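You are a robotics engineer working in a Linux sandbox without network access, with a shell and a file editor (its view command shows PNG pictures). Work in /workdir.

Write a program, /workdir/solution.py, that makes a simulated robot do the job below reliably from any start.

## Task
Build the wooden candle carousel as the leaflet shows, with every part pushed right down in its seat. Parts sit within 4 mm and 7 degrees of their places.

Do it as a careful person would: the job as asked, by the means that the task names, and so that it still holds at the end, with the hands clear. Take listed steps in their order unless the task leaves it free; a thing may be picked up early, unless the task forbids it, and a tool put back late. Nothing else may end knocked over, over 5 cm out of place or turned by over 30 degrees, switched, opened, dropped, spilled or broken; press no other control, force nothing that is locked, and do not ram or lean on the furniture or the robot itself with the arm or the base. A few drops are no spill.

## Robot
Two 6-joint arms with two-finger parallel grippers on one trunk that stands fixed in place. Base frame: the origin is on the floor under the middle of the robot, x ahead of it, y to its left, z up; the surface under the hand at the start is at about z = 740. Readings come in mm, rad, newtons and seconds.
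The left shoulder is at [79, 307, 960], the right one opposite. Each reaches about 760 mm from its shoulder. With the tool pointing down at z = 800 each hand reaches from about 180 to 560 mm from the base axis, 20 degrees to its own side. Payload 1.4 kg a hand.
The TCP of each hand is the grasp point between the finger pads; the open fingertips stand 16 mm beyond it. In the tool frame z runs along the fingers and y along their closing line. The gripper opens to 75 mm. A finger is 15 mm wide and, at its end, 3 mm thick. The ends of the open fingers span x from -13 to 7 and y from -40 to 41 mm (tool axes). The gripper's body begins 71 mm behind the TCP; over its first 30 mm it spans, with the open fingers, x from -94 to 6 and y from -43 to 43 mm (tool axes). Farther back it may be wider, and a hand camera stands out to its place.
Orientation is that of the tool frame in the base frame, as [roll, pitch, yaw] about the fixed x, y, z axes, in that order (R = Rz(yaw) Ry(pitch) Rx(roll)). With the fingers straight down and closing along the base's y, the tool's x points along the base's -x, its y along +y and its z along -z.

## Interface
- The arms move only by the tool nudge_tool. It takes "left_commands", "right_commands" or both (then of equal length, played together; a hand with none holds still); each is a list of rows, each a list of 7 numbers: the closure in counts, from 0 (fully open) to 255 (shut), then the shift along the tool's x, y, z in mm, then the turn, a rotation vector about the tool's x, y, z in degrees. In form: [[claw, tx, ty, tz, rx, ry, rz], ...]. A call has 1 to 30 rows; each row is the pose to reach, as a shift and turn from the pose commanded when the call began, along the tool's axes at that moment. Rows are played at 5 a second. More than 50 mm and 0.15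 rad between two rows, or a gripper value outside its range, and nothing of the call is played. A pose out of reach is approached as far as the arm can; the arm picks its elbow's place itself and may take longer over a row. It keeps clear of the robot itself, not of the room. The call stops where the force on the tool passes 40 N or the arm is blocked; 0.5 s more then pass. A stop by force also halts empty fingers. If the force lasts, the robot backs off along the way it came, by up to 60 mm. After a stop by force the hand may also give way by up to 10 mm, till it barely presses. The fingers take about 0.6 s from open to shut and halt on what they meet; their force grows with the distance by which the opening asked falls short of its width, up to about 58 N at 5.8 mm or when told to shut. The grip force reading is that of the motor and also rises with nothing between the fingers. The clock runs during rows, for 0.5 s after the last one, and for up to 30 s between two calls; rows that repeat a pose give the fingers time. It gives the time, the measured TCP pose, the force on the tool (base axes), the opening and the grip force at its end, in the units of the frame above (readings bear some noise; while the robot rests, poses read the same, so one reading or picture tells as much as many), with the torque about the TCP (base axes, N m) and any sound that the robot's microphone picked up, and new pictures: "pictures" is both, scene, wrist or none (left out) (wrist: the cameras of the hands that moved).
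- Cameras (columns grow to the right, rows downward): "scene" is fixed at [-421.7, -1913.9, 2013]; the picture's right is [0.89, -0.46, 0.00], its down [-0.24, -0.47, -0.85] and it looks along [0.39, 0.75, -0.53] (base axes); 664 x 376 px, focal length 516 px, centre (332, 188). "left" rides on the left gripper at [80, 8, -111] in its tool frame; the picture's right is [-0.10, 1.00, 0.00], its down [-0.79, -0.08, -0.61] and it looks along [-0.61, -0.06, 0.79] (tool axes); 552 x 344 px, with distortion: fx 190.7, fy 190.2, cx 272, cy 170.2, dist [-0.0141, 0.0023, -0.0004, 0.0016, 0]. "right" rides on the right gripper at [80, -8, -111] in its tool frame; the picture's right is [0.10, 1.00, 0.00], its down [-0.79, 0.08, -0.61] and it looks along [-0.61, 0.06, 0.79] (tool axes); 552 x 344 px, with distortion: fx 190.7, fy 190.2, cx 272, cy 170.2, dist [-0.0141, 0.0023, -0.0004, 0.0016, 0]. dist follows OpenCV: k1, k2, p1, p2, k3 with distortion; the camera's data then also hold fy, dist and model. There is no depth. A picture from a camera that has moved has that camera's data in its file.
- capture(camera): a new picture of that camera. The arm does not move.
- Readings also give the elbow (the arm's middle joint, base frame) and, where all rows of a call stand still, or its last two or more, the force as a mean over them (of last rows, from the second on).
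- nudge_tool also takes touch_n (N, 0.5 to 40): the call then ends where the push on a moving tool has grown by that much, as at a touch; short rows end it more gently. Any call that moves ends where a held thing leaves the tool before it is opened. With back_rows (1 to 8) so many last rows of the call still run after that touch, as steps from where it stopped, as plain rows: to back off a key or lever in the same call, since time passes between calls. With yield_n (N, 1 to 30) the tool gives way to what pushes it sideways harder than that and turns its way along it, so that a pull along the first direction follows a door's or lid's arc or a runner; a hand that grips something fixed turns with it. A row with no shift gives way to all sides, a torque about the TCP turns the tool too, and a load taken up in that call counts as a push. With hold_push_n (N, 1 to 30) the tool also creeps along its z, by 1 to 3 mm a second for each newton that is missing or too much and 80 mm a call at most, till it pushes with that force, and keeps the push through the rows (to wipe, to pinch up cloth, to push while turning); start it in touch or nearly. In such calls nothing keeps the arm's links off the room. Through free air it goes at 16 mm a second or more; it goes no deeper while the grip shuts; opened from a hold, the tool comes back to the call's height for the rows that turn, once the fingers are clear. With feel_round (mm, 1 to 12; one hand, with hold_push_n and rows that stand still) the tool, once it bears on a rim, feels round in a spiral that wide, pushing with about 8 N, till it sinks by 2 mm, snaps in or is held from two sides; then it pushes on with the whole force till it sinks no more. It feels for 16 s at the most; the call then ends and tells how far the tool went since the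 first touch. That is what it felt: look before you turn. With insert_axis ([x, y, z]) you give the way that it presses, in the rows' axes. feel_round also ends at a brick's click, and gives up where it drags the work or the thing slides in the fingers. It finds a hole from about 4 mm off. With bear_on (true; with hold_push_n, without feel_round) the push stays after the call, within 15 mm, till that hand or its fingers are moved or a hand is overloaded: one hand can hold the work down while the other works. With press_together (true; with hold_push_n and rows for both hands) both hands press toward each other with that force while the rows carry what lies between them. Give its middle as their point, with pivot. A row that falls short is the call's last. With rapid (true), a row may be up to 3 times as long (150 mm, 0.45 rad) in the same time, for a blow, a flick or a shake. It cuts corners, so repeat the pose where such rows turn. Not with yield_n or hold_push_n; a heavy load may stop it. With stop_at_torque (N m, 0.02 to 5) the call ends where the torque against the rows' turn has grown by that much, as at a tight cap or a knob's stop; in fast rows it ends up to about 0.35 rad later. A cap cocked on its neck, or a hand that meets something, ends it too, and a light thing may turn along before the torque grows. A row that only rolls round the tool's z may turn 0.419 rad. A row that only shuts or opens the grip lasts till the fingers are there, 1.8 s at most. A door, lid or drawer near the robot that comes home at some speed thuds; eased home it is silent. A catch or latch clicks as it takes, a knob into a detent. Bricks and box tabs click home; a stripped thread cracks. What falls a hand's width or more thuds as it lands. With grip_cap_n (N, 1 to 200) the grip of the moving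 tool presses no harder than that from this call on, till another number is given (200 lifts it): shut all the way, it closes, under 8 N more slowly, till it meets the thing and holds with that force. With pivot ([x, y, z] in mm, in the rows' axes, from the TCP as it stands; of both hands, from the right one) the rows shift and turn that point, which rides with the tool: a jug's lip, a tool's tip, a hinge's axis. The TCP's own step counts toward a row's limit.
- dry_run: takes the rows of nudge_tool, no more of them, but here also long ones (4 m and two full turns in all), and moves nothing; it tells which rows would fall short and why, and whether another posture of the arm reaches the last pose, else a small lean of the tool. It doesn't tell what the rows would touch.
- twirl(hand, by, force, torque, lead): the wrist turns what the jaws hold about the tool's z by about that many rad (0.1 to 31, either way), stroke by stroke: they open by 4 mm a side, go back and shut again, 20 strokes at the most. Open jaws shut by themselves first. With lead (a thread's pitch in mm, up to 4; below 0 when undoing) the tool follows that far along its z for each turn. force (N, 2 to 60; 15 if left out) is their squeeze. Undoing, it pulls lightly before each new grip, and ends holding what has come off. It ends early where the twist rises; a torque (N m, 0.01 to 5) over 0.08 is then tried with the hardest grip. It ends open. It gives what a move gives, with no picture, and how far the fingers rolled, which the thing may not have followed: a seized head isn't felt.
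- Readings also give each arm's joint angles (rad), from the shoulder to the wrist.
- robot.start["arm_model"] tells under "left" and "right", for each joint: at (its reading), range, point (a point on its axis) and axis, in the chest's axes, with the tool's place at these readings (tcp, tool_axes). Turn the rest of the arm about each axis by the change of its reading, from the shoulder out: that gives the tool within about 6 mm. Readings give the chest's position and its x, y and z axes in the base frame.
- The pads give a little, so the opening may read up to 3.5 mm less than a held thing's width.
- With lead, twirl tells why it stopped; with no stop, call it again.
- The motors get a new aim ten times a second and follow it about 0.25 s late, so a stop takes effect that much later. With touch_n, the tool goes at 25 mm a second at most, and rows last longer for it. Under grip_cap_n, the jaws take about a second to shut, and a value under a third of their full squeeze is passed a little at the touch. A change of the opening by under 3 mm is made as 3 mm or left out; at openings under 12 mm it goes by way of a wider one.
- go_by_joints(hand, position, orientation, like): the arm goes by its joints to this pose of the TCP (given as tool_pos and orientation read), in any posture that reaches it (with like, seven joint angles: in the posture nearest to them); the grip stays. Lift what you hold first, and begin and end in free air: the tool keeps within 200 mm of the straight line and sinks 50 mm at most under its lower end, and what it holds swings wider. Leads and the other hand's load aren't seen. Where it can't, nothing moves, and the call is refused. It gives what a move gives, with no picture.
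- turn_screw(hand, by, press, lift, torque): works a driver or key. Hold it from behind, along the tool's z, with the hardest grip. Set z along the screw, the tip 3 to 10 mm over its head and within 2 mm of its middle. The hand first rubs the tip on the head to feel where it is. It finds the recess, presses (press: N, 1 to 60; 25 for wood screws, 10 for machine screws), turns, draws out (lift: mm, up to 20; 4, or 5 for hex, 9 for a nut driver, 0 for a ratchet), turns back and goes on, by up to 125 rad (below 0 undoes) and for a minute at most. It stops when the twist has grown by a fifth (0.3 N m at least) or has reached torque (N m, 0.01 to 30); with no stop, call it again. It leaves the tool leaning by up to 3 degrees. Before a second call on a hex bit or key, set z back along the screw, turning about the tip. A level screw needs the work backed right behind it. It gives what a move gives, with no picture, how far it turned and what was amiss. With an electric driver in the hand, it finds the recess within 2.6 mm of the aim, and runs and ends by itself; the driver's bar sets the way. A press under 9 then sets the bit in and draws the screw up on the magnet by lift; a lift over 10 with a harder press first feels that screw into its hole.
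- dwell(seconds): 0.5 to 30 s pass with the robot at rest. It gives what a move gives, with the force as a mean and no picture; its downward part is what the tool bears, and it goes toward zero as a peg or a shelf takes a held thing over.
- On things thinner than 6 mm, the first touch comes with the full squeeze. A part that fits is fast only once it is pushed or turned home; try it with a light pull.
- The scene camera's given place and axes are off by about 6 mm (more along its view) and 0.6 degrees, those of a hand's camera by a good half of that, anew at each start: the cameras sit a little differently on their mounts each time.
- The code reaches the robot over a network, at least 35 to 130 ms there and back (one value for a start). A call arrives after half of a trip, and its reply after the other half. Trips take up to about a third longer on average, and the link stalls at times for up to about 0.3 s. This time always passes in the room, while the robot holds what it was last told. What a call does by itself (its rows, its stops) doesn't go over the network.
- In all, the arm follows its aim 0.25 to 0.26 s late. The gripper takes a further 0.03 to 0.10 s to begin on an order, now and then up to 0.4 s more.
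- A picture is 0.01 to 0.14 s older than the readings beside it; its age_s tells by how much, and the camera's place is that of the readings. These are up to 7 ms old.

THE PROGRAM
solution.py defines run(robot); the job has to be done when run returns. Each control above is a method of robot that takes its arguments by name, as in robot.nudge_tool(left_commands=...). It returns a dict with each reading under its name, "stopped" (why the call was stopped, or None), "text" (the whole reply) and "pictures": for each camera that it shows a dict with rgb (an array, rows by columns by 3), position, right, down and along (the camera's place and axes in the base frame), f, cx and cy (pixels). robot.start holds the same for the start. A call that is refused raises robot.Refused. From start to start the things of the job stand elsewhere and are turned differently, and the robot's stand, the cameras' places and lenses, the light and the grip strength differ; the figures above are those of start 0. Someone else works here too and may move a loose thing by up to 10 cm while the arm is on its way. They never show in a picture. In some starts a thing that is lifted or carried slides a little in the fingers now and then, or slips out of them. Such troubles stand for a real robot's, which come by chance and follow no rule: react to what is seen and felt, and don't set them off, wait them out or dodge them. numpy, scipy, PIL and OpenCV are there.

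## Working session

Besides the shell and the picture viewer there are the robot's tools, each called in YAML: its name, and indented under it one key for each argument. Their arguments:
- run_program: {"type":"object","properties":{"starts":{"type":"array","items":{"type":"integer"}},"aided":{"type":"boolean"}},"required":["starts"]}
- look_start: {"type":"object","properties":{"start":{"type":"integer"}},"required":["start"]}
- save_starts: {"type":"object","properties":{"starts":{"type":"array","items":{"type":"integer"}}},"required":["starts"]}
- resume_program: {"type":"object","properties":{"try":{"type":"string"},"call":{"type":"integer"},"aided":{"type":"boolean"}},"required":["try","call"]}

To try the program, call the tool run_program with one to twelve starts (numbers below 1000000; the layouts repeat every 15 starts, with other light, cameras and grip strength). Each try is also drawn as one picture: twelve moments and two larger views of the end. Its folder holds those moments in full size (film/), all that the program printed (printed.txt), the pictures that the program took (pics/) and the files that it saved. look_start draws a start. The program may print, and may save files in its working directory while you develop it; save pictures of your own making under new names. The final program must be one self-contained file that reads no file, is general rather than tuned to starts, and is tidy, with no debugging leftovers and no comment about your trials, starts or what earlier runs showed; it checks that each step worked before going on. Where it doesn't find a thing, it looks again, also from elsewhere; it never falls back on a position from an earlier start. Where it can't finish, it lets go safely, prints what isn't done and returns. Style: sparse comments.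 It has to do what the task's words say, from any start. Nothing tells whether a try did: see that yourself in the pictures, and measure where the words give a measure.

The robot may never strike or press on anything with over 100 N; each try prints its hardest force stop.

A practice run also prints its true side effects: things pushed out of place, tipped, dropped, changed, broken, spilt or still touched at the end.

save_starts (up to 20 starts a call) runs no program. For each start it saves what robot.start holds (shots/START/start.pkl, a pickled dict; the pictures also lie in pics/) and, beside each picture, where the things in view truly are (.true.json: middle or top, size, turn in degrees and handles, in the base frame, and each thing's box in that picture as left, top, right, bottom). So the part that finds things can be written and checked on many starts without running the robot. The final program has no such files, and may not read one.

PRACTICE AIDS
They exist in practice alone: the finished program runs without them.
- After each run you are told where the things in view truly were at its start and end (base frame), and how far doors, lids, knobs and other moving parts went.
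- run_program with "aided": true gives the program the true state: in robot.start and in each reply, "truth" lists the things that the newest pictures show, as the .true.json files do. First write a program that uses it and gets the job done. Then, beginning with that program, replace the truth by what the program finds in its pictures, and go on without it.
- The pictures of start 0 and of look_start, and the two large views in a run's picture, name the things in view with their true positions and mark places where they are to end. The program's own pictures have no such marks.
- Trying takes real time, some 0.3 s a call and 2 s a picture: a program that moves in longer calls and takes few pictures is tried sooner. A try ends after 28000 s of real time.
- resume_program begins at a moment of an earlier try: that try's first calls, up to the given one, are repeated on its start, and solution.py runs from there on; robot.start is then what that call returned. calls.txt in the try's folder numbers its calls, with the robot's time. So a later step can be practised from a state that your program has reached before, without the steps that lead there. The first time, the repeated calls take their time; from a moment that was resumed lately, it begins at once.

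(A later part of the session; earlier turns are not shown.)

```bash
cd /workdir; cat src/75_seat.py; cat src/80_job.py
```

```text
# ---------------------------------------------------------------- seating

TRIES = 1.2 * np.array([(0, 0), (0, 0), (-1, 0), (1, 0), (0, 1), (0, -1), (-2, 0), (2, 0)])


def towards(A, B, count):
    return list(moved(A, np.linspace(0, 1, count + 1)[1:, None] * offset(B, A)))


class Unfit(Trouble):
    """The thing can't be seated as it lies in the hand."""


class Fitting:
    """Brings the thing in one hand into a seat, while the other hand's camera watches from the side."""

    def __init__(self, job, thing, step, seat):
        self.job, self.world, self.thing, self.arm, self.step, self.seat = job, job.world, thing, thing.holder, step, seat
        self.holder, = job.mounted(step.holder)
        self.tip = TIPS.get(thing.part, ORIGIN)

    def goal(self, above=0.0):
        return shifted(self.holder.place @ self.seat, UP * above)

    def tool(self, place):
        return place @ inv(self.thing.local)

    def post_lookout(self, place):
        poses = self.tool(np.array([place, self.goal(), self.goal(self.step.lift)]))
        sights = apply(self.goal(4), (self.step.mouths[:, None] + 7 * ring(1, 1)).reshape(-1, 3))
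        screens = [t.body for t in self.world.things if t.seat is not None]
        self.job.post_lookout(self.arm, np.r_[poses, poses[1:2] @ BACK], sights, screens)
        self.watch()

    def look(self):
        views = [arm.view() for arm in (self.arm.other, self.arm) if arm is self.arm or not is_parked(arm)]
        guides = [t for part in self.step.guides for t in self.job.mounted(part) if t is not self.thing]
        return self.job.see(views, [self.thing, *guides])

    def watch(self):
        if self.job.has_lost(self.arm):
            raise Trouble("the thing has left the hand")
        scores = self.look()
        if scores.get(self.thing, 1) < 0.15 or scores.get(self.holder, 1) < self.holder.least:
            raise Trouble("the thing or its holder isn't where it should be")

    def ease_and_watch(self):
        self.arm.relax()
        self.world.loosen(self.thing, 0.4 * IN_HAND, sway(self.thing)[1])
        self.watch()

    def press(self, places, forces):
        """Leads the thing through these places, pushing with these forces."""
        places, forces = np.array([*places, places[-1]]), np.array([*forces, forces[-1]])
        Q, slack = self.arm.solve(self.tool(places), 2)
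        if slack.min() < 0:
            raise Trouble("out of reach")
        self.arm.follow(Q, (apply(places, self.tip), forces))

    def tried_off(self, k):
        side = unit(self.arm.place[:3, 1] * [1, 1, 0])
        return TRIES[k] @ [np.cross(side, UP), side]

    def line_up(self, point, mouth):
        """Holds a point of the thing just over a mouth, which is a pose that each look corrects."""
        arm, thing = self.arm, self.thing
        for look in range(4):
            T, before = shifted(mouth(), UP * 5) @ pose(-point), apply(thing.place, point)
            if not look or norm(offset(T, thing.place) * [0.005, 0.005, 0.003, 1, 1, 1]) > 0.045:
                arm.move(arm.line(self.tool(T), 8))
            arm.home_in(apply(thing.local, point), mouth()[:3, 3], 4, 0.4)
            #D self.where("   homed", mouth() @ pose(-point), point)
            if look == 3 or look and norm((apply(thing.place, point) - before) * [1, 1, 0.3]) < 2:
                return
            self.watch()
            #D self.where("   seen", mouth() @ pose(-point), point)

    def has_entered(self, point, mouth):
        """Looks whether a point of the thing has sunk into a mouth. If not, lifts it again."""
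        self.ease_and_watch()
        #D self.where("   entered?", mouth() @ pose(-point), point)
        sunk_by = mouth()[:3, 3] - apply(self.thing.place, point)
        if sunk_by[2] > 3 and norm(sunk_by[:2]) < 8:
            return True
        self.arm.move(self.arm.line(shifted(self.arm.place, UP * max(6 + sunk_by[2], 3)), 4))
        return False

    def slip_in(self):
        """Leans a peg so that its edge dips into the hole, slides it to the wall and stands it up."""
        arm, thing, (angle, lead, push) = self.arm, self.thing, PEGS[self.thing.part]

        def leaning(way, shift, by):
            return moved(self.goal(self.step.depth), np.r_[shift, np.cross(UP, way) * by])

        side = unit(self.tool(self.goal())[:3, 1] * [1, 1, 0])
        T = self.tool(np.array([leaning(s * side, UP * z - s * side * lead, angle) for s in (1, -1) for z in (5, -2)]))
        Q, slack = arm.solve(T)
        room = Room(self.world, arm)
        merit = np.min([room.fingers(T, arm.opening) + 4, room.body(T), room.links(Q), 100 * slack], 0).reshape(2, 2).min(1)
        way = side * (1, -1)[merit.argmax()]
        angle *= 0.6 if merit.max() < 3 else 1
        self.post_lookout(leaning(way, UP * 5, angle))
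        for k in range(len(TRIES)):
            self.line_up(ORIGIN, lambda: leaning(way, self.tried_off(k) - way * lead, angle))
            level = self.goal(self.step.depth)[2, 3]
            if arm.feel_down(thing.local[:3, 3], level - np.array([1, 3, 5])):
                off = self.tried_off(k) + UP * np.clip(thing.place[2, 3] - level, -3, 1)
                touching, dipped, upright, inside = (leaning(way, off + shift, by) for shift, by in (
                    (-way * lead, angle), (0.5 * way - 0.5 * UP, angle), (-2.5 * UP, 0), (-6.5 * UP, 0)))
                #D self.where("   touch", leaning(way, -way * lead, angle))
                self.press(towards(touching, dipped, 4), [0.18 * j * way - UP * push for j in range(1, 5)])
                #D self.where("   slid", leaning(way, ORIGIN, angle))
                self.press(towards(dipped, upright, 6) + towards(upright, inside, 2),
                           [0.12 * max(5 - j, 0) * way - UP * push for j in range(8)])
            if self.has_entered(ORIGIN, lambda: self.goal(self.step.depth)):
                return
        raise Trouble("the hole wasn't found")

    def peck(self, point, mouth):
        """Lowers a point of the thing into a mouth; where it doesn't sink, tries round about."""
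        arm, thing = self.arm, self.thing
        for k in range(len(TRIES)):
            self.line_up(point, lambda: shifted(mouth(), self.tried_off(k)))
            level = mouth()[2, 3]
            for depth in (3, 7):
                arm.lower(apply(thing.local, point), level - depth, 3)
                #D self.where("   sunk", mouth() @ pose(-point), point)
            if -4.5 < apply(thing.place, point)[2] - level < -1.8:
                self.press([shifted(thing.place, -UP * 2.5)], [-UP * 2.5])
                #D self.where("   pushed", mouth() @ pose(-point), point)
            if self.has_entered(point, mouth):
                return
        raise Trouble("the hole wasn't found")

    def span_pillars(self):
        """Brings the crossbar, which is on the spindle, over the peg near the hand and then over the far one."""
        end = np.sign(inv(self.thing.local)[0, 3])
        pillars = sorted(self.job.mounted(PILLAR), key=lambda t: norm(t.middle - apply(self.thing.place, 78 * end * EX)))

        def on_peg(k):
            tip = apply(pillars[k].place, UP * 151)
            along = unit((tip - pillars[1 - k].place[:3, 3]) * [1, 1, 0]) * end * (-1) ** k
            return pose(tip, np.array([along, np.cross(UP, along), UP]).T) @ turn(EY, end * 11 / 156)

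        self.peck(78 * end * EX, lambda: on_peg(0))
        self.peck(-78 * end * EX, lambda: on_peg(1))

    def enter(self):
        part = self.thing.part
        if part in PEGS:
            self.slip_in()
        else:
            self.post_lookout(self.goal(self.step.depth + 5))
            if part is VANE:
                self.peck(self.tip, self.goal)
            else:
                spindle, = self.job.mounted(SPINDLE)
                self.peck(ORIGIN, lambda: pose(apply(spindle.place, UP * 189), self.goal()[:3, :3]))
        if part is CROSSBAR:
            self.span_pillars()
        if part in PEGS or part is VANE:
            self.world.loosen(self.holder, [0, 0, 0, 0, 0, 0.1 * (self.holder.part in WHEELS)])
            self.world.pin(self.thing, self.holder, self.seat, [0.7, 0.7, 999, 99, 99, 99])

    def push_home(self):
        """Brings a thing that has entered its seat right down."""
        arm, thing, step = self.arm, self.thing, self.step
        if thing.place[2, 3] > self.goal(30)[2, 3]:
            arm.move(arm.line(self.tool(self.goal(6)), 8))
        for k in range(3):
            down = self.goal(-1.5)
            count = int(abs(thing.place[2, 3] - down[2, 3]) / 4) + 1
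            rock = [moved(down, np.r_[0, 0, 0, 0.025 * k * d]) for d in (EX, EY, -EX, -EY)] * bool(k)
            self.press(towards(thing.place, down, count) + rock + [down] * 2,
                       [-UP * (1.5 + k)] * count + [-UP * step.push * (1 + 0.4 * k)] * (2 + len(rock)))
            #D self.where("   pressed", self.goal())
            self.ease_and_watch()
            #D self.where("   eased", self.goal())
            proud = thing.place[2, 3] - self.goal()[2, 3]
            if proud < 1.7 + 0.4 * k:
                return
        if proud > step.depth - 3:
            raise Trouble("it didn't go in")

    def release(self):
        """Lets go and sees whether the thing sits right."""
        job, world, thing = self.job, self.world, self.thing
        world.hand_over(thing, self.holder)
        world.loosen(thing, [0.7, 0.7, 1, 0.02, 0.02, 0.03 * bool(thing.part.turns)])
        thing.seat = min(job.free_seats(self.step), key=lambda k: norm((self.step.seats[k] - self.seat)[:3, 3]))
        thing.releases += 1
        job.let_go(self.arm, opening_for(thing.width))
        if self.look().get(thing, 1) < 0.3 and job.look_for(thing, []) and thing.seat is None:
            raise Trouble("it has left its seat")
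        #D self.where("  released", self.goal())
        if not sits_in(thing, self.goal(), 2 + 0.5 * thing.releases):
            thing.seat = None
            raise Trouble("it doesn't sit right")
        play = 0.4 + 0.6 * np.array(SWAY.get(thing.part, [0] * 6)[:3])
        world.pin(thing, self.holder, self.seat, np.r_[play, 0.02, 0.02, 0.05 if thing.part is VANE else 99])


def sits_in(thing, seat, slack):
    """Whether the thing stands in this seat, and is proud of it by no more than slack."""
    L = inv(seat) @ thing.place
    twisted = L[0, 0] < 0.97 if thing.part is VANE else abs(L[0, 0]) < 0.99 and thing.part is CROSSBAR
    return norm(L[:2, 3]) < (9 if seat[2, 3] > TABLE + 100 else 6) and -4 < L[2, 3] < slack and L[2, 2] > 0.985 and not twisted


class Fitter(Handler):
    """Knows the seats, and which of them are taken."""

    def mounted(self, part):
        return [t for t in self.world.all(part) if t.seat is not None or part is BASE]

    def free_seats(self, step):
        return [k for k in range(len(step.seats)) if all(t.seat != k for t in self.mounted(step.part))]

    def open_seats(self, step):
        """All ways in which a part could sit in a free seat, in its holder's frame, and their costs. Far seats come first."""
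        holder, = self.mounted(step.holder)
        free = np.array([step.seats[k] for k in self.free_seats(step)])
        near = -(holder.place @ free)[:, 0, 3] * (step.holder is BASE)
        return (free[:, None] @ step.turns).reshape(-1, 4, 4), np.repeat((near - near.min()) / 12, len(step.turns))

    def entered_seat(self, thing, step):
        """The free seat that the thing has entered, if any."""
        holder, = self.mounted(step.holder)
        for k in self.free_seats(step):
            if sits_in(thing, holder.place @ step.seats[k], {CROSSBAR: 16.6}.get(step.part, step.depth) - 3):
                turns = step.seats[k] @ step.turns
                return turns[np.argmax((holder.place @ turns)[:, :3, 0] @ thing.place[:3, 0])]

    def seat(self, thing, step):
        """Brings the thing in a hand to the seat that suits its grip best, pushes it home and lets go."""
        arm, (holder,) = thing.holder, self.mounted(step.holder)
        seat = self.entered_seat(thing, step)
        if seat is None:
            self.get_clear(arm)
            seats, cost = self.open_seats(step)
            cost = cost + self.goal_costs(arm, thing, holder.place @ seats, step)
            if not np.isfinite(cost).any():
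                raise Unfit
            fitting = Fitting(self, thing, step, seats[cost.argmin()])
            #D note("seat", thing.part.name, fitting.goal()[:3, 3], round(cost.min(), 1))
            self.approach(arm, fitting.tool(fitting.goal(step.lift)), fitting.goal()[:3, 3])
            if self.goal_costs(arm, thing, fitting.goal()[None], step, 0.02)[0] == np.inf:
                raise Trouble("the seat doesn't suit the grip any more")
            self.travel(arm, fitting.tool(fitting.goal(step.lift)))
            fitting.enter()
        else:
            fitting = Fitting(self, thing, step, seat)
            #D note("seat", thing.part.name, fitting.goal()[:3, 3], "engaged")
            fitting.post_lookout(thing.place)
        fitting.push_home()
        fitting.release()


# ---------------------------------------------------------------- the job

GOOD, FAIR = 5, 9
PATIENCE = 20


class Job(Fitter):
    """Works through the leaflet."""

    def __init__(self, robot):
        arms = [Arm(robot, side) for side in SIDES]
        arms[0].other, arms[1].other = arms[::-1]
        super().__init__(arms, None)
        self.effort, self.given_up, self.settled = collections.Counter(), set(), False

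    def start(self):
        views = survey(self.arms)
        for arm in self.arms:
            arm.cast = colour_cast([view for view in views if view.chain is arm])
        self.world = World(self.arms, calibrate(self.arms, views))
        self.take_stock(views)

    def loose(self, part):
        return [t for t in self.world.all(part) if t.seat is None]

    def burdens(self, thing):
        """The loose things that lie on this one."""
        raised = inv(shifted(thing.place, np.outer([5, 12, 20, 30], UP)))
        return [t for t in self.world.things if t is not thing and t.seat is None and t.part not in (BASE, RACK, BOARD)
                and norm(t.middle - thing.middle) < t.part.radius + thing.part.radius + 30
                and thing.part.gap(apply(raised @ t.place, coarse(t.part, 2.5))).min() < 0]

    def any_way_round(self, step):
        """The part's seats for every turn of the turntable or hub that holds it."""
        base, = self.mounted(BASE)
        if step.holder is BASE:
            seats, cost = self.open_seats(step) if self.free_seats(step) else (step.seats[0] @ step.turns, np.zeros(len(step.turns)))
            return base.place @ seats, cost
        wheel = STEP_OF[step.holder]
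        goals = ((base.place @ wheel.seats[0] @ wheel.turns[::2] @ step.seats[0])[:, None] @ step.turns[::2]).reshape(-1, 4, 4)
        return goals, np.zeros(len(goals))

    def best_of(self, things, planner, enough):
        """The cheapest plan for one of the things."""
        best = Plan(), None
        for thing in things:
            best = min(best, (planner(thing), thing), key=lambda b: b[0].cost + (b[1].failures * 1.5 if b[1] else 0))
            if best[0].cost < enough:
                break
        return best

    def direct(self, step, things, goals, cost, ignored=()):
        return self.best_of(things, lambda t: carry_plan(self.rooms([t, *ignored]), t, goals, cost, step), GOOD - 1)

    def indirect(self, step, things, ignored=()):
        goals, cost = self.any_way_round(step)
        riders = self.mounted(step.part) if step.holder is not BASE else []
        return self.best_of(things, lambda t: fetch_plan(self.rooms([t, *ignored]), self.rooms([t, *ignored, *riders]), t, goals, cost), 12)

    def fetch(self, plan, thing):
        thing.failures += 0.5
        self.take(plan, thing)
        self.set_down(plan.arm, thing, plan)

    def clear_away(self, things):
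        for thing in things:
            plan, _ = self.indirect(STEP_OF[thing.part], [thing])
            if plan.arm:
                return self.fetch(plan, thing) or True

    def advance(self, step):
        """Does the next thing that brings a part of this step nearer to its seat."""
        holder, = self.mounted(step.holder)
        loose = self.loose(step.part)
        for thing in loose:
            if self.entered_seat(thing, step) is not None:
                plan = carry_plan(self.rooms([thing]), thing, thing.place[None], 0)
                if plan.arm:
                    self.take(plan, thing, 0)
                    return self.seat(thing, step)
        free = sorted((t for t in loose if not self.burdens(t)), key=lambda t: t.failures + t.middle[0] / 500)
        if not free and self.clear_away(self.burdens(loose[0])):
            return
        free = free or loose
        seats, cost = self.open_seats(step)
        plan, thing = self.direct(step, free, holder.place @ seats, cost)
        #D note("direct", show(plan, thing))
        riders = self.mounted(step.part) if step.holder is not BASE else []
        if plan.cost > GOOD and step.holder is not BASE:
            spun, _ = self.direct(step, free, *self.any_way_round(step), riders)
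            #D note("spun", show(spun, _))
            if spun.cost < min(plan.cost - 2, FAIR):
                bearing = [np.arctan2(*(inv(holder.place) @ T)[1::-1, 3]) for T in [spun.goal, *holder.place @ seats]]
                angle = min(wrap(bearing[0] - np.array(bearing[1:])), key=abs)
                if abs(angle) > 0.15:
                    return self.spin(holder, holder if step.holder is HUB else self.mounted(SPINDLE)[0], angle)
        if plan.cost > FAIR + 4 * (thing.failures if thing else 0):
            detour, other = self.indirect(step, free)
            #D note("fetch", show(detour, other))
            if detour.arm and detour.cost < plan.cost + 8:
                return self.fetch(detour, other)
        if plan.arm:
            thing.failures += 1
            self.take(plan, thing)
            return self.seat(thing, step)
        self.make_room(step, free)

    def make_room(self, step, things):
        """Where no grasp suits: looks closer, drags one of the things nearer or clears a neighbour away."""
        for thing in things:
            if not thing.studied:
                return self.study(thing)
        for thing in things:
            cost, *plan = self.drag_plan(thing)
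            if cost < np.inf:
                return self.drag(thing, *plan)
        others = [t for t in self.world.things if t.seat is None and t.part in STEP_OF and t is not things[0]]
        others = sorted(others, key=lambda t: norm(t.middle - things[0].middle))[:4]
        if not self.clear_away([t for t in others if self.indirect(step, things[:1], [t])[0].arm] or others[:2]):
            raise Trouble("no grasp")

    def recover(self, step, trouble):
        """Gets both arms clear, and deals with what a hand holds or has lost."""
        for arm in self.arms:
            arm.sync()
        for arm in self.arms:
            thing = self.held(arm)
            if thing is None:
                self.get_clear(arm)
            elif self.has_lost(arm) or self.see([arm.view()], [thing]).get(thing, 1) < 0.15 and arm.opening < 2.5:
                self.world.put(thing, shifted(thing.place, UP * (TABLE + 10 - thing.middle[2])), ON_TABLE)
                self.get_clear(arm)
                self.look_for(thing, [], reach=220, fallen=True)
            elif isinstance(trouble, Unfit) or thing.retries > 2 or not step or thing.part is not step.part or not self.mounted(BASE):
                thing.retries = 0
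                self.get_clear(arm)
                self.set_down(arm, thing)
            else:
                thing.retries += 1
                self.seat(thing, step)

    def next_step(self):
        """The first step that isn't done and can be."""
        for step in STEPS:
            if step.part.name not in self.given_up and self.free_seats(step):
                if all(part is step.part or part is BASE or not self.free_seats(STEP_OF[part]) for part in step.guides):
                    return step

    def inspect(self):
        """Looks from two sides whether all that was seated is still there."""
        for base in self.mounted(BASE):
            for arm in self.arms:
                T = self.viewpoint(arm, base.middle + UP * 90, 0, TABLE + 200)
                if T is not None:
                    self.travel(arm, T)
                    self.check(arm, base.middle)

    def build(self):
        trouble = None
        while True:
            step = self.next_step()
            stage = step and (step.part.name, len(self.free_seats(step)))
            self.effort[stage] += 1
            if self.effort[stage] > PATIENCE:
                if step is None:
                    return
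                self.given_up.add(step.part.name)
                continue
            try:
                if trouble or any(map(self.held, self.arms)):
                    last, trouble = trouble, None
                    self.recover(step, last)
                elif step is None:
                    self.inspect()
                    if self.next_step() is None:
                        return
                elif not self.mounted(BASE) or not self.loose(step.part):
                    self.effort[stage] += 4
                    self.search_table()
                elif step.part is SPINDLE and self.effort[stage] < 8 and not self.settled:
                    self.draw_near(*self.mounted(BASE))
                    self.settled = True
                else:
                    self.advance(step)
            except (Trouble, Stopped, ValueError) as error:
                #D note("TROUBLE", repr(error) if not isinstance(error, ValueError) else traceback.format_exc())
                trouble = error
            #D self.checkpoint()

    def put_down_anywhere(self, arm):
        """Lowers what the hand holds until it is about to touch, and lets go."""
        thing = self.held(arm)
        Q, slack = arm.solve(shifted(arm.place, np.outer(np.arange(0, 400, 4), -UP)))
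        free = np.cumprod((self.room(arm).gaps(Q, arm.opening, thing) > 0) & (slack > 0.01)).sum()
        if free:
            arm.move(list(Q[:free]))
        self.world.hand_over(thing, None)
        self.let_go(arm, opening_for(thing.width))

    def finish(self):
        """Takes the hands clear and tells what isn't done."""
        for arm in self.arms * 2:
            with contextlib.suppress(Trouble, Stopped):
                if self.held(arm):
                    self.put_down_anywhere(arm)
                self.get_clear(arm)
                self.park(arm)
        missing = [f"{step.part.name} ({len(self.free_seats(step))})" for step in STEPS if self.free_seats(step)]
        print("Not done: " + ", ".join(missing) if missing else "The carousel is built.")


def run(robot):
    job = Job(robot)
    try:
        job.start()
    except Stopped as error:
        return print("Nothing is done: the arms can't look over the table:", error)
    try:
        job.build()
    finally:
        job.finish()
```

```bash
cd /workdir; cat dev/lg.sh dev/trace.py dev/ck.py; sh dev/lg.sh 034:3 1000 1420 | cut -c1-220 | head -120
```

```text
# lg.sh run:start t0 t1 [grep -v pattern]
awk -v a=$2 -v b=$3 '$1>=a && $1<=b' /workdir/runs/$(echo $1 | sed 's/:/_start/')/log.txt | grep -v "${4:-home_in}" | sed 's/  */ /g; s/\[ /[/g; s/ \]/]/g' | cut -c1-${W:-150}
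import sys,os,pickle,time,traceback,resource
np.set_printoptions(suppress=True,linewidth=200,precision=1)
JOB=None; LAST=[None]; T0=time.time(); LOG=open(globals().get('LOGNAME','log.txt'),'w',buffering=1); COUNT=collections.Counter()
def now(): return max(a.reply['time'] for a in JOB.arms) if JOB else 0
def note(*a): COUNT['trouble']+=a[0]=='TROUBLE'; print('%6.1f'%now(),*[round(x,2) if isinstance(x,(float,np.floating)) else x for x in a],file=LOG)
def show(p,t):
    if not p.arm: return 'none'
    ti=lambda T:f'{np.arccos(min(-T[2,2],1))/DEG:.0f}'
    return f'{p.arm.side} c{p.cost:.1f} w{p.width:.0f} at {p.grasp[:3,3].round()} tilt {ti(t.place@p.grasp)}->{ti(p.goal@p.grasp)} from {t.place[:3,3].round()} to {p.goal[:3,3].round()}'
def overlay(v,things,bodies,s=2):
    im=cv2.resize(v.rgb[...,::-1],None,fx=s,fy=s,interpolation=cv2.INTER_CUBIC)
    for t in things:
        o=Outline(v,*t.body,[b for b in bodies if not (b[0] is t.part and np.allclose(b[1],t.place))],2)
        for p,k in zip((o.uv+.5)*s-.5,o.kind): im[int(round(p[1])),int(round(p[0]))]=[(255,0,0),(0,255,0),(255,0,255)][k]
    return im[::-1,::-1].copy()
def state(job):
    w=job.world; ix=lambda h:None if h is None else h.side if isinstance(h,Arm) else w.things.index(h)
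    return dict(span=w.span,P=w.P.copy(),clutter=w.clutter,postures=w.postures,time=now(),job={k:v for k,v in job.__dict__.items() if k not in('arms','world')},
        arms=[{k:copy.copy(getattr(a,k)) for k in('error','cast','q','aim','play','bias','load','claw','opening')} for a in w.arms],
        things=[(t.part.name,ix(t.holder),{k:v for k,v in t.__dict__.items() if k not in('part','holder')}) for t in w.things])
def restore(job,D):
    job.world=w=World(job.arms,D['P']); w.clutter=D['clutter']; w.span=D['span']; w.postures=D['postures']; parts={p.name:p for p in KIT}; job.__dict__.update(D['job'])
    for a,d in zip(job.arms,D['arms']): a.__dict__.update(d)
    for n,h,d in D['things']: w.things.append(Thing(parts[n],None,None,0)); w.things[-1].__dict__.update(d)
    for t,(n,h,d) in zip(w.things,D['things']): t.holder=None if h is None else job.arms[SIDES.index(h)] if isinstance(h,str) else w.things[h]
def seen(self,views,scores):
    COUNT['seen']+=1; n=COUNT['seen']
    note('    see#%d'%n,'v'+','.join(str(getattr(v,'number','')) for v in views),' '.join(f'{t.part.name[:4]}{"*" if isinstance(t.holder,Arm) else ""} {s:.2f}' for t,s in scores.items()))
    for v,tag in zip(views[::-1],'sh'):
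        v.update(); cv2.imwrite(tag+'%04d.jpg'%n,overlay(v,list(scores),self.world.bodies()),[1,88])
def where(self,tag,T,point=ORIGIN):
    thing,a=self.thing,self.arm; d=apply(thing.place,point)-apply(T,point)
    side=unit(a.place[:3,1]*[1,1,0]); d=np.array([np.cross(side,UP),side,UP])@d
    x=['Fz',round(np.linalg.lstsq(a.jacobian(a.q)[:3].T/(STIFFNESS*DRAG)[:,None],(a.q-a.aim-a.bias)/DRAG,rcond=None)[0][2],1),'w',a.opening]
    note(tag,d,offset(thing.place,T)[3:]/DEG,*x)
def checkpoint(self):
    L=eval(open('/workdir/dev/limits').read()) if hasattr(self.arms[0].robot,'capture') else dict(trouble=40)
    COUNT.setdefault('t0',now()); step=self.next_step()
    if COUNT['trouble']>L['trouble'] or now()-COUNT['t0']>L.get('sim',1e9) or time.time()-T0>L.get('real',1e9) or (step and step.part.name==L.get('until')):
        self.finish=lambda:None; raise SystemExit
Watcher.seen=seen; Fitting.where=where; Job.checkpoint=checkpoint
_view=Arm.view
def view_(self):
    v=_view(self); COUNT['view']+=1; v.number=COUNT['view']
    if JOB.world is not None:
        D=state(JOB); D['P']=D['P'].astype(np.float32); D['clutter']=None
        pickle.dump((D,self.side,dict(rgb=cv2.imencode('.png',v.rgb)[1],f=v.lens[0],fy=v.lens[1],cx=v.lens[2],cy=v.lens[3],dist=v.dist),LAST[0]),open('v%04d.pkl'%v.number,'wb'))
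    return v
Arm.view=view_
_read=Arm.read
def read_(self,reply):
    _read(self,reply); odd=[l for l in reply.get('text','').split('\n') if not l.startswith(('left','right','time','chest','truth')) and l.strip()]
    if odd and self.side=='right' and self.other: note('REPLY',str(odd)[:300])
Arm.read=read_
_way=Room.way
def way_(self,start,goal,opening,held,m):
    t=time.process_time(); r=_way(self,start,goal,opening,held,m)
    if r is None:
        Q=np.array([start,goal]); T=self.arm.hand(Q); note("NOWAY",m,self.arm.side,T[:,:3,3].ravel().round(),'f',self.fingers(T,opening),'b',self.body(T),'l',self.links(Q),'h',held and self.load(held.part,T@held.local),'slack',100*self.arm.ik(self.arm.fk(Q))[1])
        COUNT['noway']+=1; pickle.dump((state(JOB),self.arm.side,start,goal,opening),open('noway%d.pkl'%COUNT['noway'],'wb'))
    return r
Room.way=way_
def trim(): import ctypes,gc; View.edge_map.cache_clear(); gc.collect(); ctypes.CDLL('libc.so.6').malloc_trim(0)
def locked(f):
    def g(*a,**k):
        import fcntl
        trim()
        while True:
            for n in range(2):
                h=open('/workdir/dev/lock%d'%n)
                try: fcntl.flock(h,fcntl.LOCK_EX|fcntl.LOCK_NB)
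                except OSError: h.close(); continue
                try: return f(*a,**k)
                finally: trim(); h.close()
            time.sleep(1)
    return g
calibrate=locked(calibrate); find_kit=locked(find_kit)
_run=run
def run(robot):
    global JOB
    if RESUME:
        st=pickle.load(open(os.path.dirname(RESUME)+'/start.pkl','rb'))
        for k in ('arm_model','chest position'): robot.start[k]=st[k]
    pickle.dump({k:v for k,v in robot.start.items() if k!='pictures'},open('start.pkl','wb'))
    if hasattr(robot,'capture'):
        class Spy:
            def __getattr__(s,k): return getattr(real,k)
            def capture(s,**k): r=real.capture(**k); LAST[0]=r.get('truth'); return r
        real,robot=robot,Spy()
    _init=Job.__init__
    def init(self,robot):
        global JOB
        _init(self,robot); JOB=self
    Job.__init__=init
    if RESUME:
        def start(self):
            restore(self,pickle.load(open(RESUME,'rb')))
            for a in self.arms:
                if abs(a.motor_angles(robot.start)-a.q).max()>.003: note('resume mismatch',a.side,a.motor_angles(robot.start)-a.q)
        Job.start=start
    try: _run(robot)
    except SystemExit: print('stopped by file')
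    except BaseException: note(traceback.format_exc()); print(traceback.format_exc()[-600:])
    note('END cpu %.0f'%time.process_time())
# load(ckfile) -> Job with restored state and no robot
import sys,os,pickle; sys.path.insert(0,'/workdir/dev'); from build import source
open('/tmp/dev_src.py','w').write(source(True)); exec(compile(source(True),'/tmp/dev_src.py','exec')); RESUME=None; LOGNAME='/dev/stdout'
exec(compile(open('/workdir/dev/trace.py').read(),'/workdir/dev/trace.py','exec'))
class Fake:
    class Refused(Exception): pass
def load(f):
    global JOB
    Fake.start=pickle.load(open(os.path.dirname(f)+'/start.pkl','rb')); JOB=Job(Fake()); D=pickle.load(open(f,'rb')); v=None
    if isinstance(D,tuple):
        D,side,pic=D[:3]
        if D['clutter'] is None: D['clutter']=pickle.load(open(os.path.dirname(f)+'/ck001.pkl','rb'))['clutter']; D['P']=D['P'].astype(float)
    restore(JOB,D)
    if os.path.basename(f)[0]=='v':
        a=JOB.arms[SIDES.index(side)]; pic['rgb']=cv2.imdecode(pic['rgb'],1); JOB.v=View(pic,a,a.q,a.play,a.opening); JOB.a=a
    return JOB
def topmap(job,s=1.0):
    w=job.world; im=np.zeros((int(620*s),int(1400*s),3),np.uint8)+40; px=lambda P:(np.c_[700-P[:,1],800-P[:,0]]*s).round().astype(np.int32)
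    for P in w.clutter[np.argsort(w.clutter[:,2])]: cv2.circle(im,tuple(px(P[None])[0]),1,tuple(map(int,cv2.applyColorMap(np.uint8([[min(P[2]-740,255)]]),cv2.COLORMAP_JET)[0,0])),-1)
    for t in w.things:
        for h in t.part.hulls: cv2.polylines(im,[cv2.convexHull(px(apply(t.place,h)))],True,(255,255,255) if t.seat is None else (0,255,0),1)
    return im
if __name__=='__main__' and len(sys.argv)>1 and sys.argv[0].endswith('ck.py'):
    ims=[topmap(load(f),.6) for f in sys.argv[1:]]; ims+=[ims[0]*0]*(len(ims)%2)
    cv2.imwrite('/workdir/v/a.png',np.vstack([np.hstack(ims[i:i+2]) for i in range(0,len(ims),2)]))
1006.8 at grasp [-0.6 -0.3 0.6 -0.7 0.4 0.2]
1009.2 width 9.2 of 9.5
1010.7 see#108 v194 vane* 0.76
1010.7 in hand [0.9 0.3 -2.9 0.4 0.3 0.2] 9.2
1010.7 set down vane [350.4 -215.5 754.5] -3.5
1014.5 see#109 v195 boar 0.57 base 0.68 vane 0.69 vane* 0.78 pill 0.64
1022.8 see#110 v196 boar 0.59 vane 0.54 vane 0.78
1022.8 ## ck 14 cpu 201 real 1761 rss 193 353
1022.8 direct right c1.8 w24 at [-17. 0. 19.] tilt 30->30 from [563. -394. 740.] to [467. -98. 880.]
1022.8 grasp crossbar right c1.8 w24 at [-17. 0. 19.] tilt 30->30 from [563. -394. 740.] to [467. -98. 880.]
1030.9 see#111 v197 boar 0.73 cros 0.79
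1032.4 see#112 v198 boar 0.63 cros 0.75 vane 0.81
1032.4 TROUBLE Trouble("the grasp doesn't suit")
1032.4 ## ck 15 cpu 202 real 1784 rss 169 353
1034.3 ## ck 16 cpu 202 real 1787 rss 142 353
1034.3 direct none
1034.3 fetch right c19.2 w27 at [61. -0. 20.] tilt 8->7 from [611. -433. 739.] to [264. -95. 740.]
1034.3 grasp crossbar right c19.2 w27 at [61. -0. 20.] tilt 8->7 from [611. -433. 739.] to [264. -95. 740.]
1044.9 see#113 v199 boar 0.62 cros 0.88
1044.9 TROUBLE Trouble("the grasp doesn't suit")
1044.9 ## ck 17 cpu 204 real 1807 rss 173 353
1046.7 ## ck 18 cpu 204 real 1810 rss 142 353
1046.7 direct none
1046.7 fetch right c21.9 w28 at [64. -0. 19.] tilt 22->22 from [637. -453. 740.] to [263. 138. 740.]
1046.7 grasp crossbar right c21.9 w28 at [64. -0. 19.] tilt 22->22 from [637. -453. 740.] to [263. 138. 740.]
1049.3 see#114 v200 boar 0.68 cros 0.90
1050.7 see#115 v201 boar 0.62 cros 0.89
1071.3 at grasp [0.4 1.1 -2. 0.4 1.5 0.1]
1073.7 width 23.4 of 27.9
1075.2 see#116 v202 cros* 0.83
1075.2 in hand [1.3 0.2 -1. -1. 0.3 -12.] 23.4
1075.2 set down crossbar [263.5 138.4 740.] -2.9
1084.1 see#117 v203 rack 0.77 cros* 0.74
1092.3 see#118 v204 rack 0.69 cros 0.85
1092.3 ## ck 19 cpu 207 real 1909 rss 196 353
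1092.3 direct right c1.8 w24 at [-17. 0. 19.] tilt 30->30 from [261. 134. 740.] to [467. -98. 880.]
1092.3 grasp crossbar right c1.8 w24 at [-17. 0. 19.] tilt 30->30 from [261. 134. 740.] to [467. -98. 880.]
1100.3 see#119 v205 rack 0.85 cros 0.89
1102.0 see#120 v206 rack 0.69 cros 0.87
1112.7 at grasp [0.5 -0.4 -0.3 -0.3 0.4 0.]
1115.1 width 22.9 of 24.0
1116.6 see#121 v207 cros* 0.86
1116.6 in hand [-1.5 0.1 0.8 0.8 0.9 0.6] 22.9
1116.6 seat crossbar [467.2 -97.9 880.1] 0.4
1120.8 see#122 v208 cros* 0.78 cand 0.59
1122.2 lookout 4675 50 c4.7 hid 0.0 d276 el15 az-97
1128.1 see#123 v209,210 base 0.62 cros* 0.71 spin 0.72 pill 0.44 pill 0.44
1138.6 homed [0.9 -0.1 5.9] [0.2 -0.1 -0.1] Fz 0.7 w 22.9
1138.6 see#124 v211,212 base 0.62 cros* 0.78 spin 0.74 pill 0.49 pill 0.42
1138.6 seen [1. 1.1 6.] [0.1 1.8 -0.2] Fz 0.7 w 22.9
1145.1 homed [0.6 -0.5 5.7] [-0. 1.5 -0.3] Fz 1.1 w 22.9
1146.5 sunk [1.8 0.5 -2.] [-0.4 2.4 -0.3] Fz 0.6 w 22.9
1147.8 sunk [2.2 1. -5.9] [-0.6 2.9 -0.2] Fz 0.9 w 22.9
1148.8 see#125 v213,214 base 0.64 cros* 0.68 spin 0.72 pill 0.47 pill 0.45
1148.8 entered? [0.9 -0.1 -4.9] [-0.6 -1.7 -0.2] Fz 0.1 w 22.9
1159.7 homed [0.8 -0.4 5.4] [0.1 -0.2 -0.1] Fz 0.7 w 22.9
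1159.7 see#126 v215,216 base 0.63 cros* 0.66 spin 0.58 pill 0.45 pill 0.46
1159.7 seen [0.9 -0.6 5.8] [0.1 -0.5 0.] Fz 0.7 w 22.9
1169.2 homed [0.9 -0.6 5.8] [0.1 -0.5 0.] Fz 0.5 w 22.9
1170.6 sunk [2.3 0.2 -1.] [-0. 0.1 0.1] Fz 0.6 w 22.9
1172.0 sunk [1.7 0.9 -6.8] [-0.4 0.6 0.1] Fz 0.7 w 22.9
1172.9 see#127 v217,218 base 0.66 cros* 0.70 spin 0.69 pill 0.48 pill 0.44
1172.9 entered? [0.1 -0. -6.6] [-0.4 -0. -0.2] Fz 0.2 w 22.9
1177.5 homed [0.2 -0.5 4.4] [-0.4 0.2 0.1] Fz 0.7 w 22.9
1177.5 see#128 v219,220 base 0.61 cros* 0.64 spin 0.67 pill 0.42 pill 0.40
1177.5 seen [1.4 -0.3 4.2] [-0.3 0.1 0.3] Fz 0.7 w 22.9
1186.9 homed [2.4 -1.8 8.4] [-0.7 -0.5 0.4] Fz -0.1 w 22.9
1186.9 see#129 v221,222 base 0.64 cros* 0.66 spin 0.66 pill 0.46 pill 0.42
1186.9 seen [1.2 -2.5 8.1] [-0.8 -0.5 0.2] Fz -0.1 w 22.9
1196.5 homed [-0.2 0.2 4.5] [-1.1 0.1 0.2] Fz -1.5 w 22.9
1196.5 see#130 v223,224 base 0.69 cros* 0.67 spin 0.69 pill 0.49 pill 0.40
1196.5 seen [-0.3 -0.1 4.5] [-1.1 0.2 0.3] Fz -1.5 w 22.9
1205.7 homed [0.1 -1.2 5.6] [-1. -0.1 0.3] Fz -0.9 w 22.9
1207.1 sunk [1.3 -0.2 -1.1] [-1.2 0.4 0.4] Fz 0.2 w 22.9
1208.5 sunk [2. -0.3 -2.7] [-1.1 0.5 0.5] Fz 1.5 w 22.9
1209.4 pushed [4.4 -1.9 -4.3] [-0.5 0.2 0.6] Fz 4.2 w 22.9
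1210.4 see#131 v225,226 base 0.67 cros* 0.65 spin 0.62 pill 0.53 pill 0.35
1210.4 entered? [0.9 2.1 -3.2] [-0.4 0.2 -0.9] Fz 0.2 w 22.9
1213.0 pressed [0.9 -1.1 -0.9] [0.1 -0.6 -0.] Fz 4.2 w 22.9
1214.0 see#132 v227,228 base 0.63 cros* 0.59 spin 0.61 pill 0.52 pill 0.41
1214.0 eased [1.9 -1.4 0.1] [-0.1 -1.3 0.1] Fz -0.1 w 22.9
1218.4 see#133 v229,230 base 0.62 spin 0.64 cros 0.66 pill 0.51 pill 0.40
1218.4 released [1.7 -1.7 -0.2] [-0.3 -1.7 0.3] Fz -3.1 w 40.9
1218.4 ## ck 20 cpu 216 real 2217 rss 235 353
1218.4 direct none
1218.4 fetch left c4.9 w42 at [-10. 11. 29.] tilt 57->57 from [755. 193. 740.] to [281. 106. 740.]
1218.4 grasp hub left c4.9 w42 at [-10. 11. 29.] tilt 57->57 from [755. 193. 740.] to [281. 106. 740.]
1233.5 see#134 v231 hub 0.54
1235.0 see#135 v232 hub 0.43
1235.0 look for hub [753.9 195.6 760.]
1235.0 found 0 0.43 [754.1 195.7 759.6]
1240.0 see#136 v233 hub 0.60
1240.0 TROUBLE Trouble('a thing had to be looked for')
1240.0 ## ck 21 cpu 221 real 2249 rss 189 353
1241.7 ## ck 22 cpu 221 real 2251 rss 149 353
1241.7 direct none
1241.7 fetch left c4.5 w42 at [-10. 11. 29.] tilt 57->57 from [755. 195. 741.] to [289. 112. 740.]
1241.7 grasp hub left c4.5 w42 at [-10. 11. 29.] tilt 57->57 from [755. 195. 741.] to [289. 112. 740.]
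1248.6 see#137 v234 hub 0.55
1250.1 see#138 v235 hub 0.42
1270.4 at grasp [0.6 -0.7 0.9 -0. 0.2 -0.1]
1273.4 width 15.8 of 42.2
1277.0 TROUBLE Trouble('the fingers missed')
1277.0 ## ck 23 cpu 224 real 2297 rss 190 353
1278.6 ## ck 24 cpu 225 real 2299 rss 149 353
1278.6 direct none
1278.6 fetch left c4.3 w42 at [-7. -13. 29.] tilt 57->57 from [754. 196. 741.] to [555. 295. 740.]
1278.6 grasp hub left c4.3 w42 at [-7. -13. 29.] tilt 57->57 from [754. 196. 741.] to [555. 295. 740.]
1285.3 see#139 v236 hub 0.58
1286.8 see#140 v237 hub 0.50
1299.3 at grasp [-0.4 0.1 -0.9 0. 0.6 -0.1]
1301.6 width 37.5 of 42.0
1303.9 REPLY ['stopped in row 4 (left hand): the held thing left the tool; the commanded pose is now the measured one']
1303.9 TROUBLE Stopped('stopped in row 4 (left hand): the held thing left the tool; the commanded pose is now the measured one')
1303.9 ## ck 25 cpu 228 real 2331 rss 188 353
1305.4 look for hub [758.3 202.9 750.]
1307.3 found 1 0.66 [762.1 196.5 760.]
1307.3 see#141 v238 hub 0.67
1307.3 ## ck 26 cpu 229 real 2336 rss 181 353
1307.3 direct none
```

```bash
cd /workdir; sh dev/lg.sh 034:3 1307 1420 'home_in\|## ck' | head -40; echo ------; sh dev/lg.sh 034:4 1645 1980 'home_in\|## ck\|homed\|sunk\| seen ' | head -110
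```

```text
1307.3 found 1 0.66 [762.1 196.5 760.]
1307.3 see#141 v238 hub 0.67
1307.3 direct none
1307.3 fetch left c4.6 w42 at [-10. 11. 29.] tilt 57->57 from [762. 197. 741.] to [302. 95. 740.]
1307.3 grasp hub left c4.6 w42 at [-10. 11. 29.] tilt 57->57 from [762. 197. 741.] to [302. 95. 740.]
1316.5 see#142 v239 hub 0.52
1318.0 see#143 v240 hub 0.37
1337.3 at grasp [0.9 0.1 2.7 0.5 -0.2 0.2]
1340.6 REPLY ['stopped in row 5 (left hand): the held thing left the tool; the commanded pose is now the measured one']
1340.6 TROUBLE Stopped('stopped in row 5 (left hand): the held thing left the tool; the commanded pose is now the measured one')
1344.0 direct none
1344.0 fetch left c5.0 w42 at [-10. 11. 29.] tilt 57->57 from [761. 195. 740.] to [309. 87. 740.]
1344.0 grasp hub left c5.0 w42 at [-10. 11. 29.] tilt 57->57 from [761. 195. 740.] to [309. 87. 740.]
1350.0 see#144 v241 hub 0.55
1350.0 TROUBLE Trouble("the grasp doesn't suit")
1351.7 direct none
1351.7 fetch left c4.4 w42 at [-7. 13. 29.] tilt 57->57 from [765. 195. 741.] to [545. 298. 740.]
1351.7 grasp hub left c4.4 w42 at [-7. 13. 29.] tilt 57->57 from [765. 195. 741.] to [545. 298. 740.]
1355.9 see#145 v242 hub 0.56
1357.4 see#146 v243 hub 0.40
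1377.9 at grasp [0.6 1.1 -2. 0.4 -1.7 1.]
1380.5 width 37.4 of 42.0
1382.1 REPLY ['stopped in row 3 (left hand): the held thing left the tool; the commanded pose is now the measured one']
1382.1 TROUBLE Stopped('stopped in row 3 (left hand): the held thing left the tool; the commanded pose is now the measured one')
1383.7 look for hub [768.4 195.7 750.]
1389.2 found 1 0.64 [763.6 203.2 760.]
1389.2 see#147 v244 hub 0.64
1389.2 direct none
1389.2 fetch left c5.0 w42 at [-4. 14. 29.] tilt 57->57 from [764. 203. 741.] to [316. 182. 740.]
1389.2 grasp hub left c5.0 w42 at [-4. 14. 29.] tilt 57->57 from [764. 203. 741.] to [316. 182. 740.]
1398.7 see#148 v245 hub 0.60
1400.2 see#149 v246 hub 0.43
1410.9 at grasp [0.6 -0.1 -0.1 0.2 -0.4 0.3]
1413.3 width 37.0 of 42.1
1414.3 REPLY ['stopped in row 2 (left hand): the held thing left the tool; the commanded pose is now the measured one']
1414.3 TROUBLE Stopped('stopped in row 2 (left hand): the held thing left the tool; the commanded pose is now the measured one')
1414.3 END cpu 244
------
1647.5 see#199 v334 vane 0.73
1649.3 see#200 v335 vane 0.35
1649.3 look for vane [620.8 -183.3 744.7]
1649.3 found 0 0.43 [745.6 -227.8 758.5]
1658.5 see#201 v336 vane 0.31
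1658.5 found 1 0.77 [619.3 -192. 750.2]
1658.5 see#202 v336 vane 0.78
1658.5 TROUBLE Trouble('a thing had to be looked for')
1665.0 direct none
1665.0 spun none
1665.0 fetch right c16.1 w3 at [75. -9. 2.] tilt 38->38 from [567. -377. 743.] to [566. -17. 747.]
1665.0 grasp vane right c16.1 w3 at [75. -9. 2.] tilt 38->38 from [567. -377. 743.] to [566. -17. 747.]
1675.1 see#203 v337 vane 0.76
1676.9 see#204 v338 vane 0.81
1698.2 at grasp [-0.5 1.6 -0.6 0.7 0. 0.1]
1700.4 width 2.2 of 3.0
1702.0 see#205 v339 vane* 0.61
1702.0 in hand [-1.5 2.5 1.2 -0.3 0.3 -0.5] 2.2
1702.0 set down vane [565.5 -16.6 747.4] -3.2
1707.1 see#206 v340 vane* 0.66
1715.5 see#207 v341 vane 0.66
1715.5 direct none
1715.5 spun none
1715.5 fetch none
1728.3 see#208 v342,343 vane 0.76
1728.3 direct none
1728.3 spun none
1728.3 fetch right c5.0 w16 at [16. -11. 5.] tilt 30->38 from [564. -20. 746.] to [554. -60. 754.]
1728.3 grasp vane right c5.0 w16 at [16. -11. 5.] tilt 30->38 from [564. -20. 746.] to [554. -60. 754.]
1737.8 see#209 v344 vane 0.66
1739.6 see#210 v345 vane 0.69
1753.9 at grasp [-0.7 0.7 0.7 -0.1 -0.5 -1.]
1756.3 width 12.0 of 16.0
1758.0 see#211 v346 vane* 0.69
1758.0 in hand [-0.6 1.8 0.6 0.1 15.4 -2.1] 12.0
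1758.0 set down vane [553.8 -60. 754.4] -3.9
1761.0 see#212 v347 vane* 0.57
1769.3 see#213 v348 rack 0.88 vane 0.36
1769.3 look for vane [591.3 -46.4 742.9]
1769.3 found 0 0.74 [592. -47.8 749.8]
1769.3 see#214 v348 vane 0.74
1769.3 TROUBLE Trouble('a thing had to be looked for')
1772.4 direct none
1772.4 spun none
1772.4 fetch none
1785.8 see#215 v349,350 vane 0.73
1785.8 direct none
1785.8 spun none
1785.8 fetch none
1785.8 drag vane right [618.7 -192.9 750.3] [-85.2 -67.5 0.] tilt 19.89
1797.6 see#216 v351 vane 0.74
1799.4 see#217 v352 vane 0.79
1815.8 see#218 v353 vane 0.38 pill 0.44
1815.8 direct none
1815.8 spun none
1815.8 fetch right c13.0 w15 at [29. 4. -0.] tilt 26->26 from [603. -234. 745.] to [594. -365. 756.]
1815.8 grasp vane right c13.0 w15 at [29. 4. -0.] tilt 26->26 from [603. -234. 745.] to [594. -365. 756.]
1824.6 see#219 v354 vane 0.40
1824.6 TROUBLE Trouble("the grasp doesn't suit")
1826.5 direct none
1826.5 spun none
1826.5 fetch right c14.1 w3 at [64. 2. 8.] tilt 23->23 from [644. -173. 717.] to [284. -560. 748.]
1826.5 grasp vane right c14.1 w3 at [64. 2. 8.] tilt 23->23 from [644. -173. 717.] to [284. -560. 748.]
1836.1 see#220 v355 vane 0.45
1836.1 TROUBLE Trouble("the grasp doesn't suit")
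1838.0 direct none
1838.0 spun none
1838.0 fetch right c13.9 w3 at [79. -2. 6.] tilt 51->51 from [637. -176. 697.] to [610. -336. 749.]
1838.0 grasp vane right c13.9 w3 at [79. -2. 6.] tilt 51->51 from [637. -176. 697.] to [610. -336. 749.]
1846.2 see#221 v356 vane 0.43
1846.2 TROUBLE Trouble("the grasp doesn't suit")
1848.1 direct none
1848.1 spun none
1848.1 fetch none
1848.1 drag vane left [591.8 -47.8 749.8] [-64.2 -42.4 0.] tilt 36.79
1869.7 see#222 v357 rack 0.83 vane 0.64
1871.3 see#223 v358 rack 0.60 vane 0.68
1876.9 REPLY ['stops so far: 1, the hardest at 40 N', 'stopped in row 7 (left hand): the force on the tool passed its limit at 40 N (the readings are 
1876.9 TROUBLE Stopped('stopped in row 7 (left hand): the force on the tool passed its limit at 40 N (the readings are from after the stop); the comma
1878.5 REPLY ['stops so far: 1, the hardest at 40 N']
1880.2 REPLY ['stops so far: 1, the hardest at 40 N']
1880.2 direct none
1880.2 spun none
1880.2 fetch none
1880.2 drag vane left [590.5 -48.5 750.2] [-84.1 -41.3 0.] tilt 38.55
1892.0 REPLY ['stops so far: 1, the hardest at 40 N']
1892.0 see#224 v359 vane 0.62
1893.7 REPLY ['stops so far: 1, the hardest at 40 N']
1893.7 see#225 v360 rack 0.70 vane 0.61 vane 0.36
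1893.7 TROUBLE Trouble('the thing has moved')
1895.6 REPLY ['stops so far: 1, the hardest at 40 N']
1895.6 direct none
1895.6 spun none
1895.6 fetch none
1895.6 drag vane left [583.4 -58.9 750.] [-74.7 -37.9 0.] tilt 39.76
1906.5 REPLY ['stops so far: 1, the hardest at 40 N']
1906.5 see#226 v361 vane 0.67
1908.0 REPLY ['stops so far: 1, the hardest at 40 N']
1908.0 see#227 v362 rack 0.72 vane 0.66
1909.6 REPLY ['stops so far: 1, the hardest at 40 N']
1910.6 REPLY ['stops so far: 1, the hardest at 40 N']
1911.6 REPLY ['stops so far: 1, the hardest at 40 N']
1912.6 REPLY ['stops so far: 1, the hardest at 40 N']
1913.6 REPLY ['stops so far: 1, the hardest at 40 N']
1914.7 REPLY ['stops so far: 1, the hardest at 40 N']
1915.7 REPLY ['stops so far: 1, the hardest at 40 N']
1916.7 REPLY ['stops so far: 1, the hardest at 40 N']
1917.7 REPLY ['stops so far: 1, the hardest at 40 N']
1918.7 REPLY ['stops so far: 1, the hardest at 40 N']
1922.3 REPLY ['stops so far: 1, the hardest at 40 N']
```

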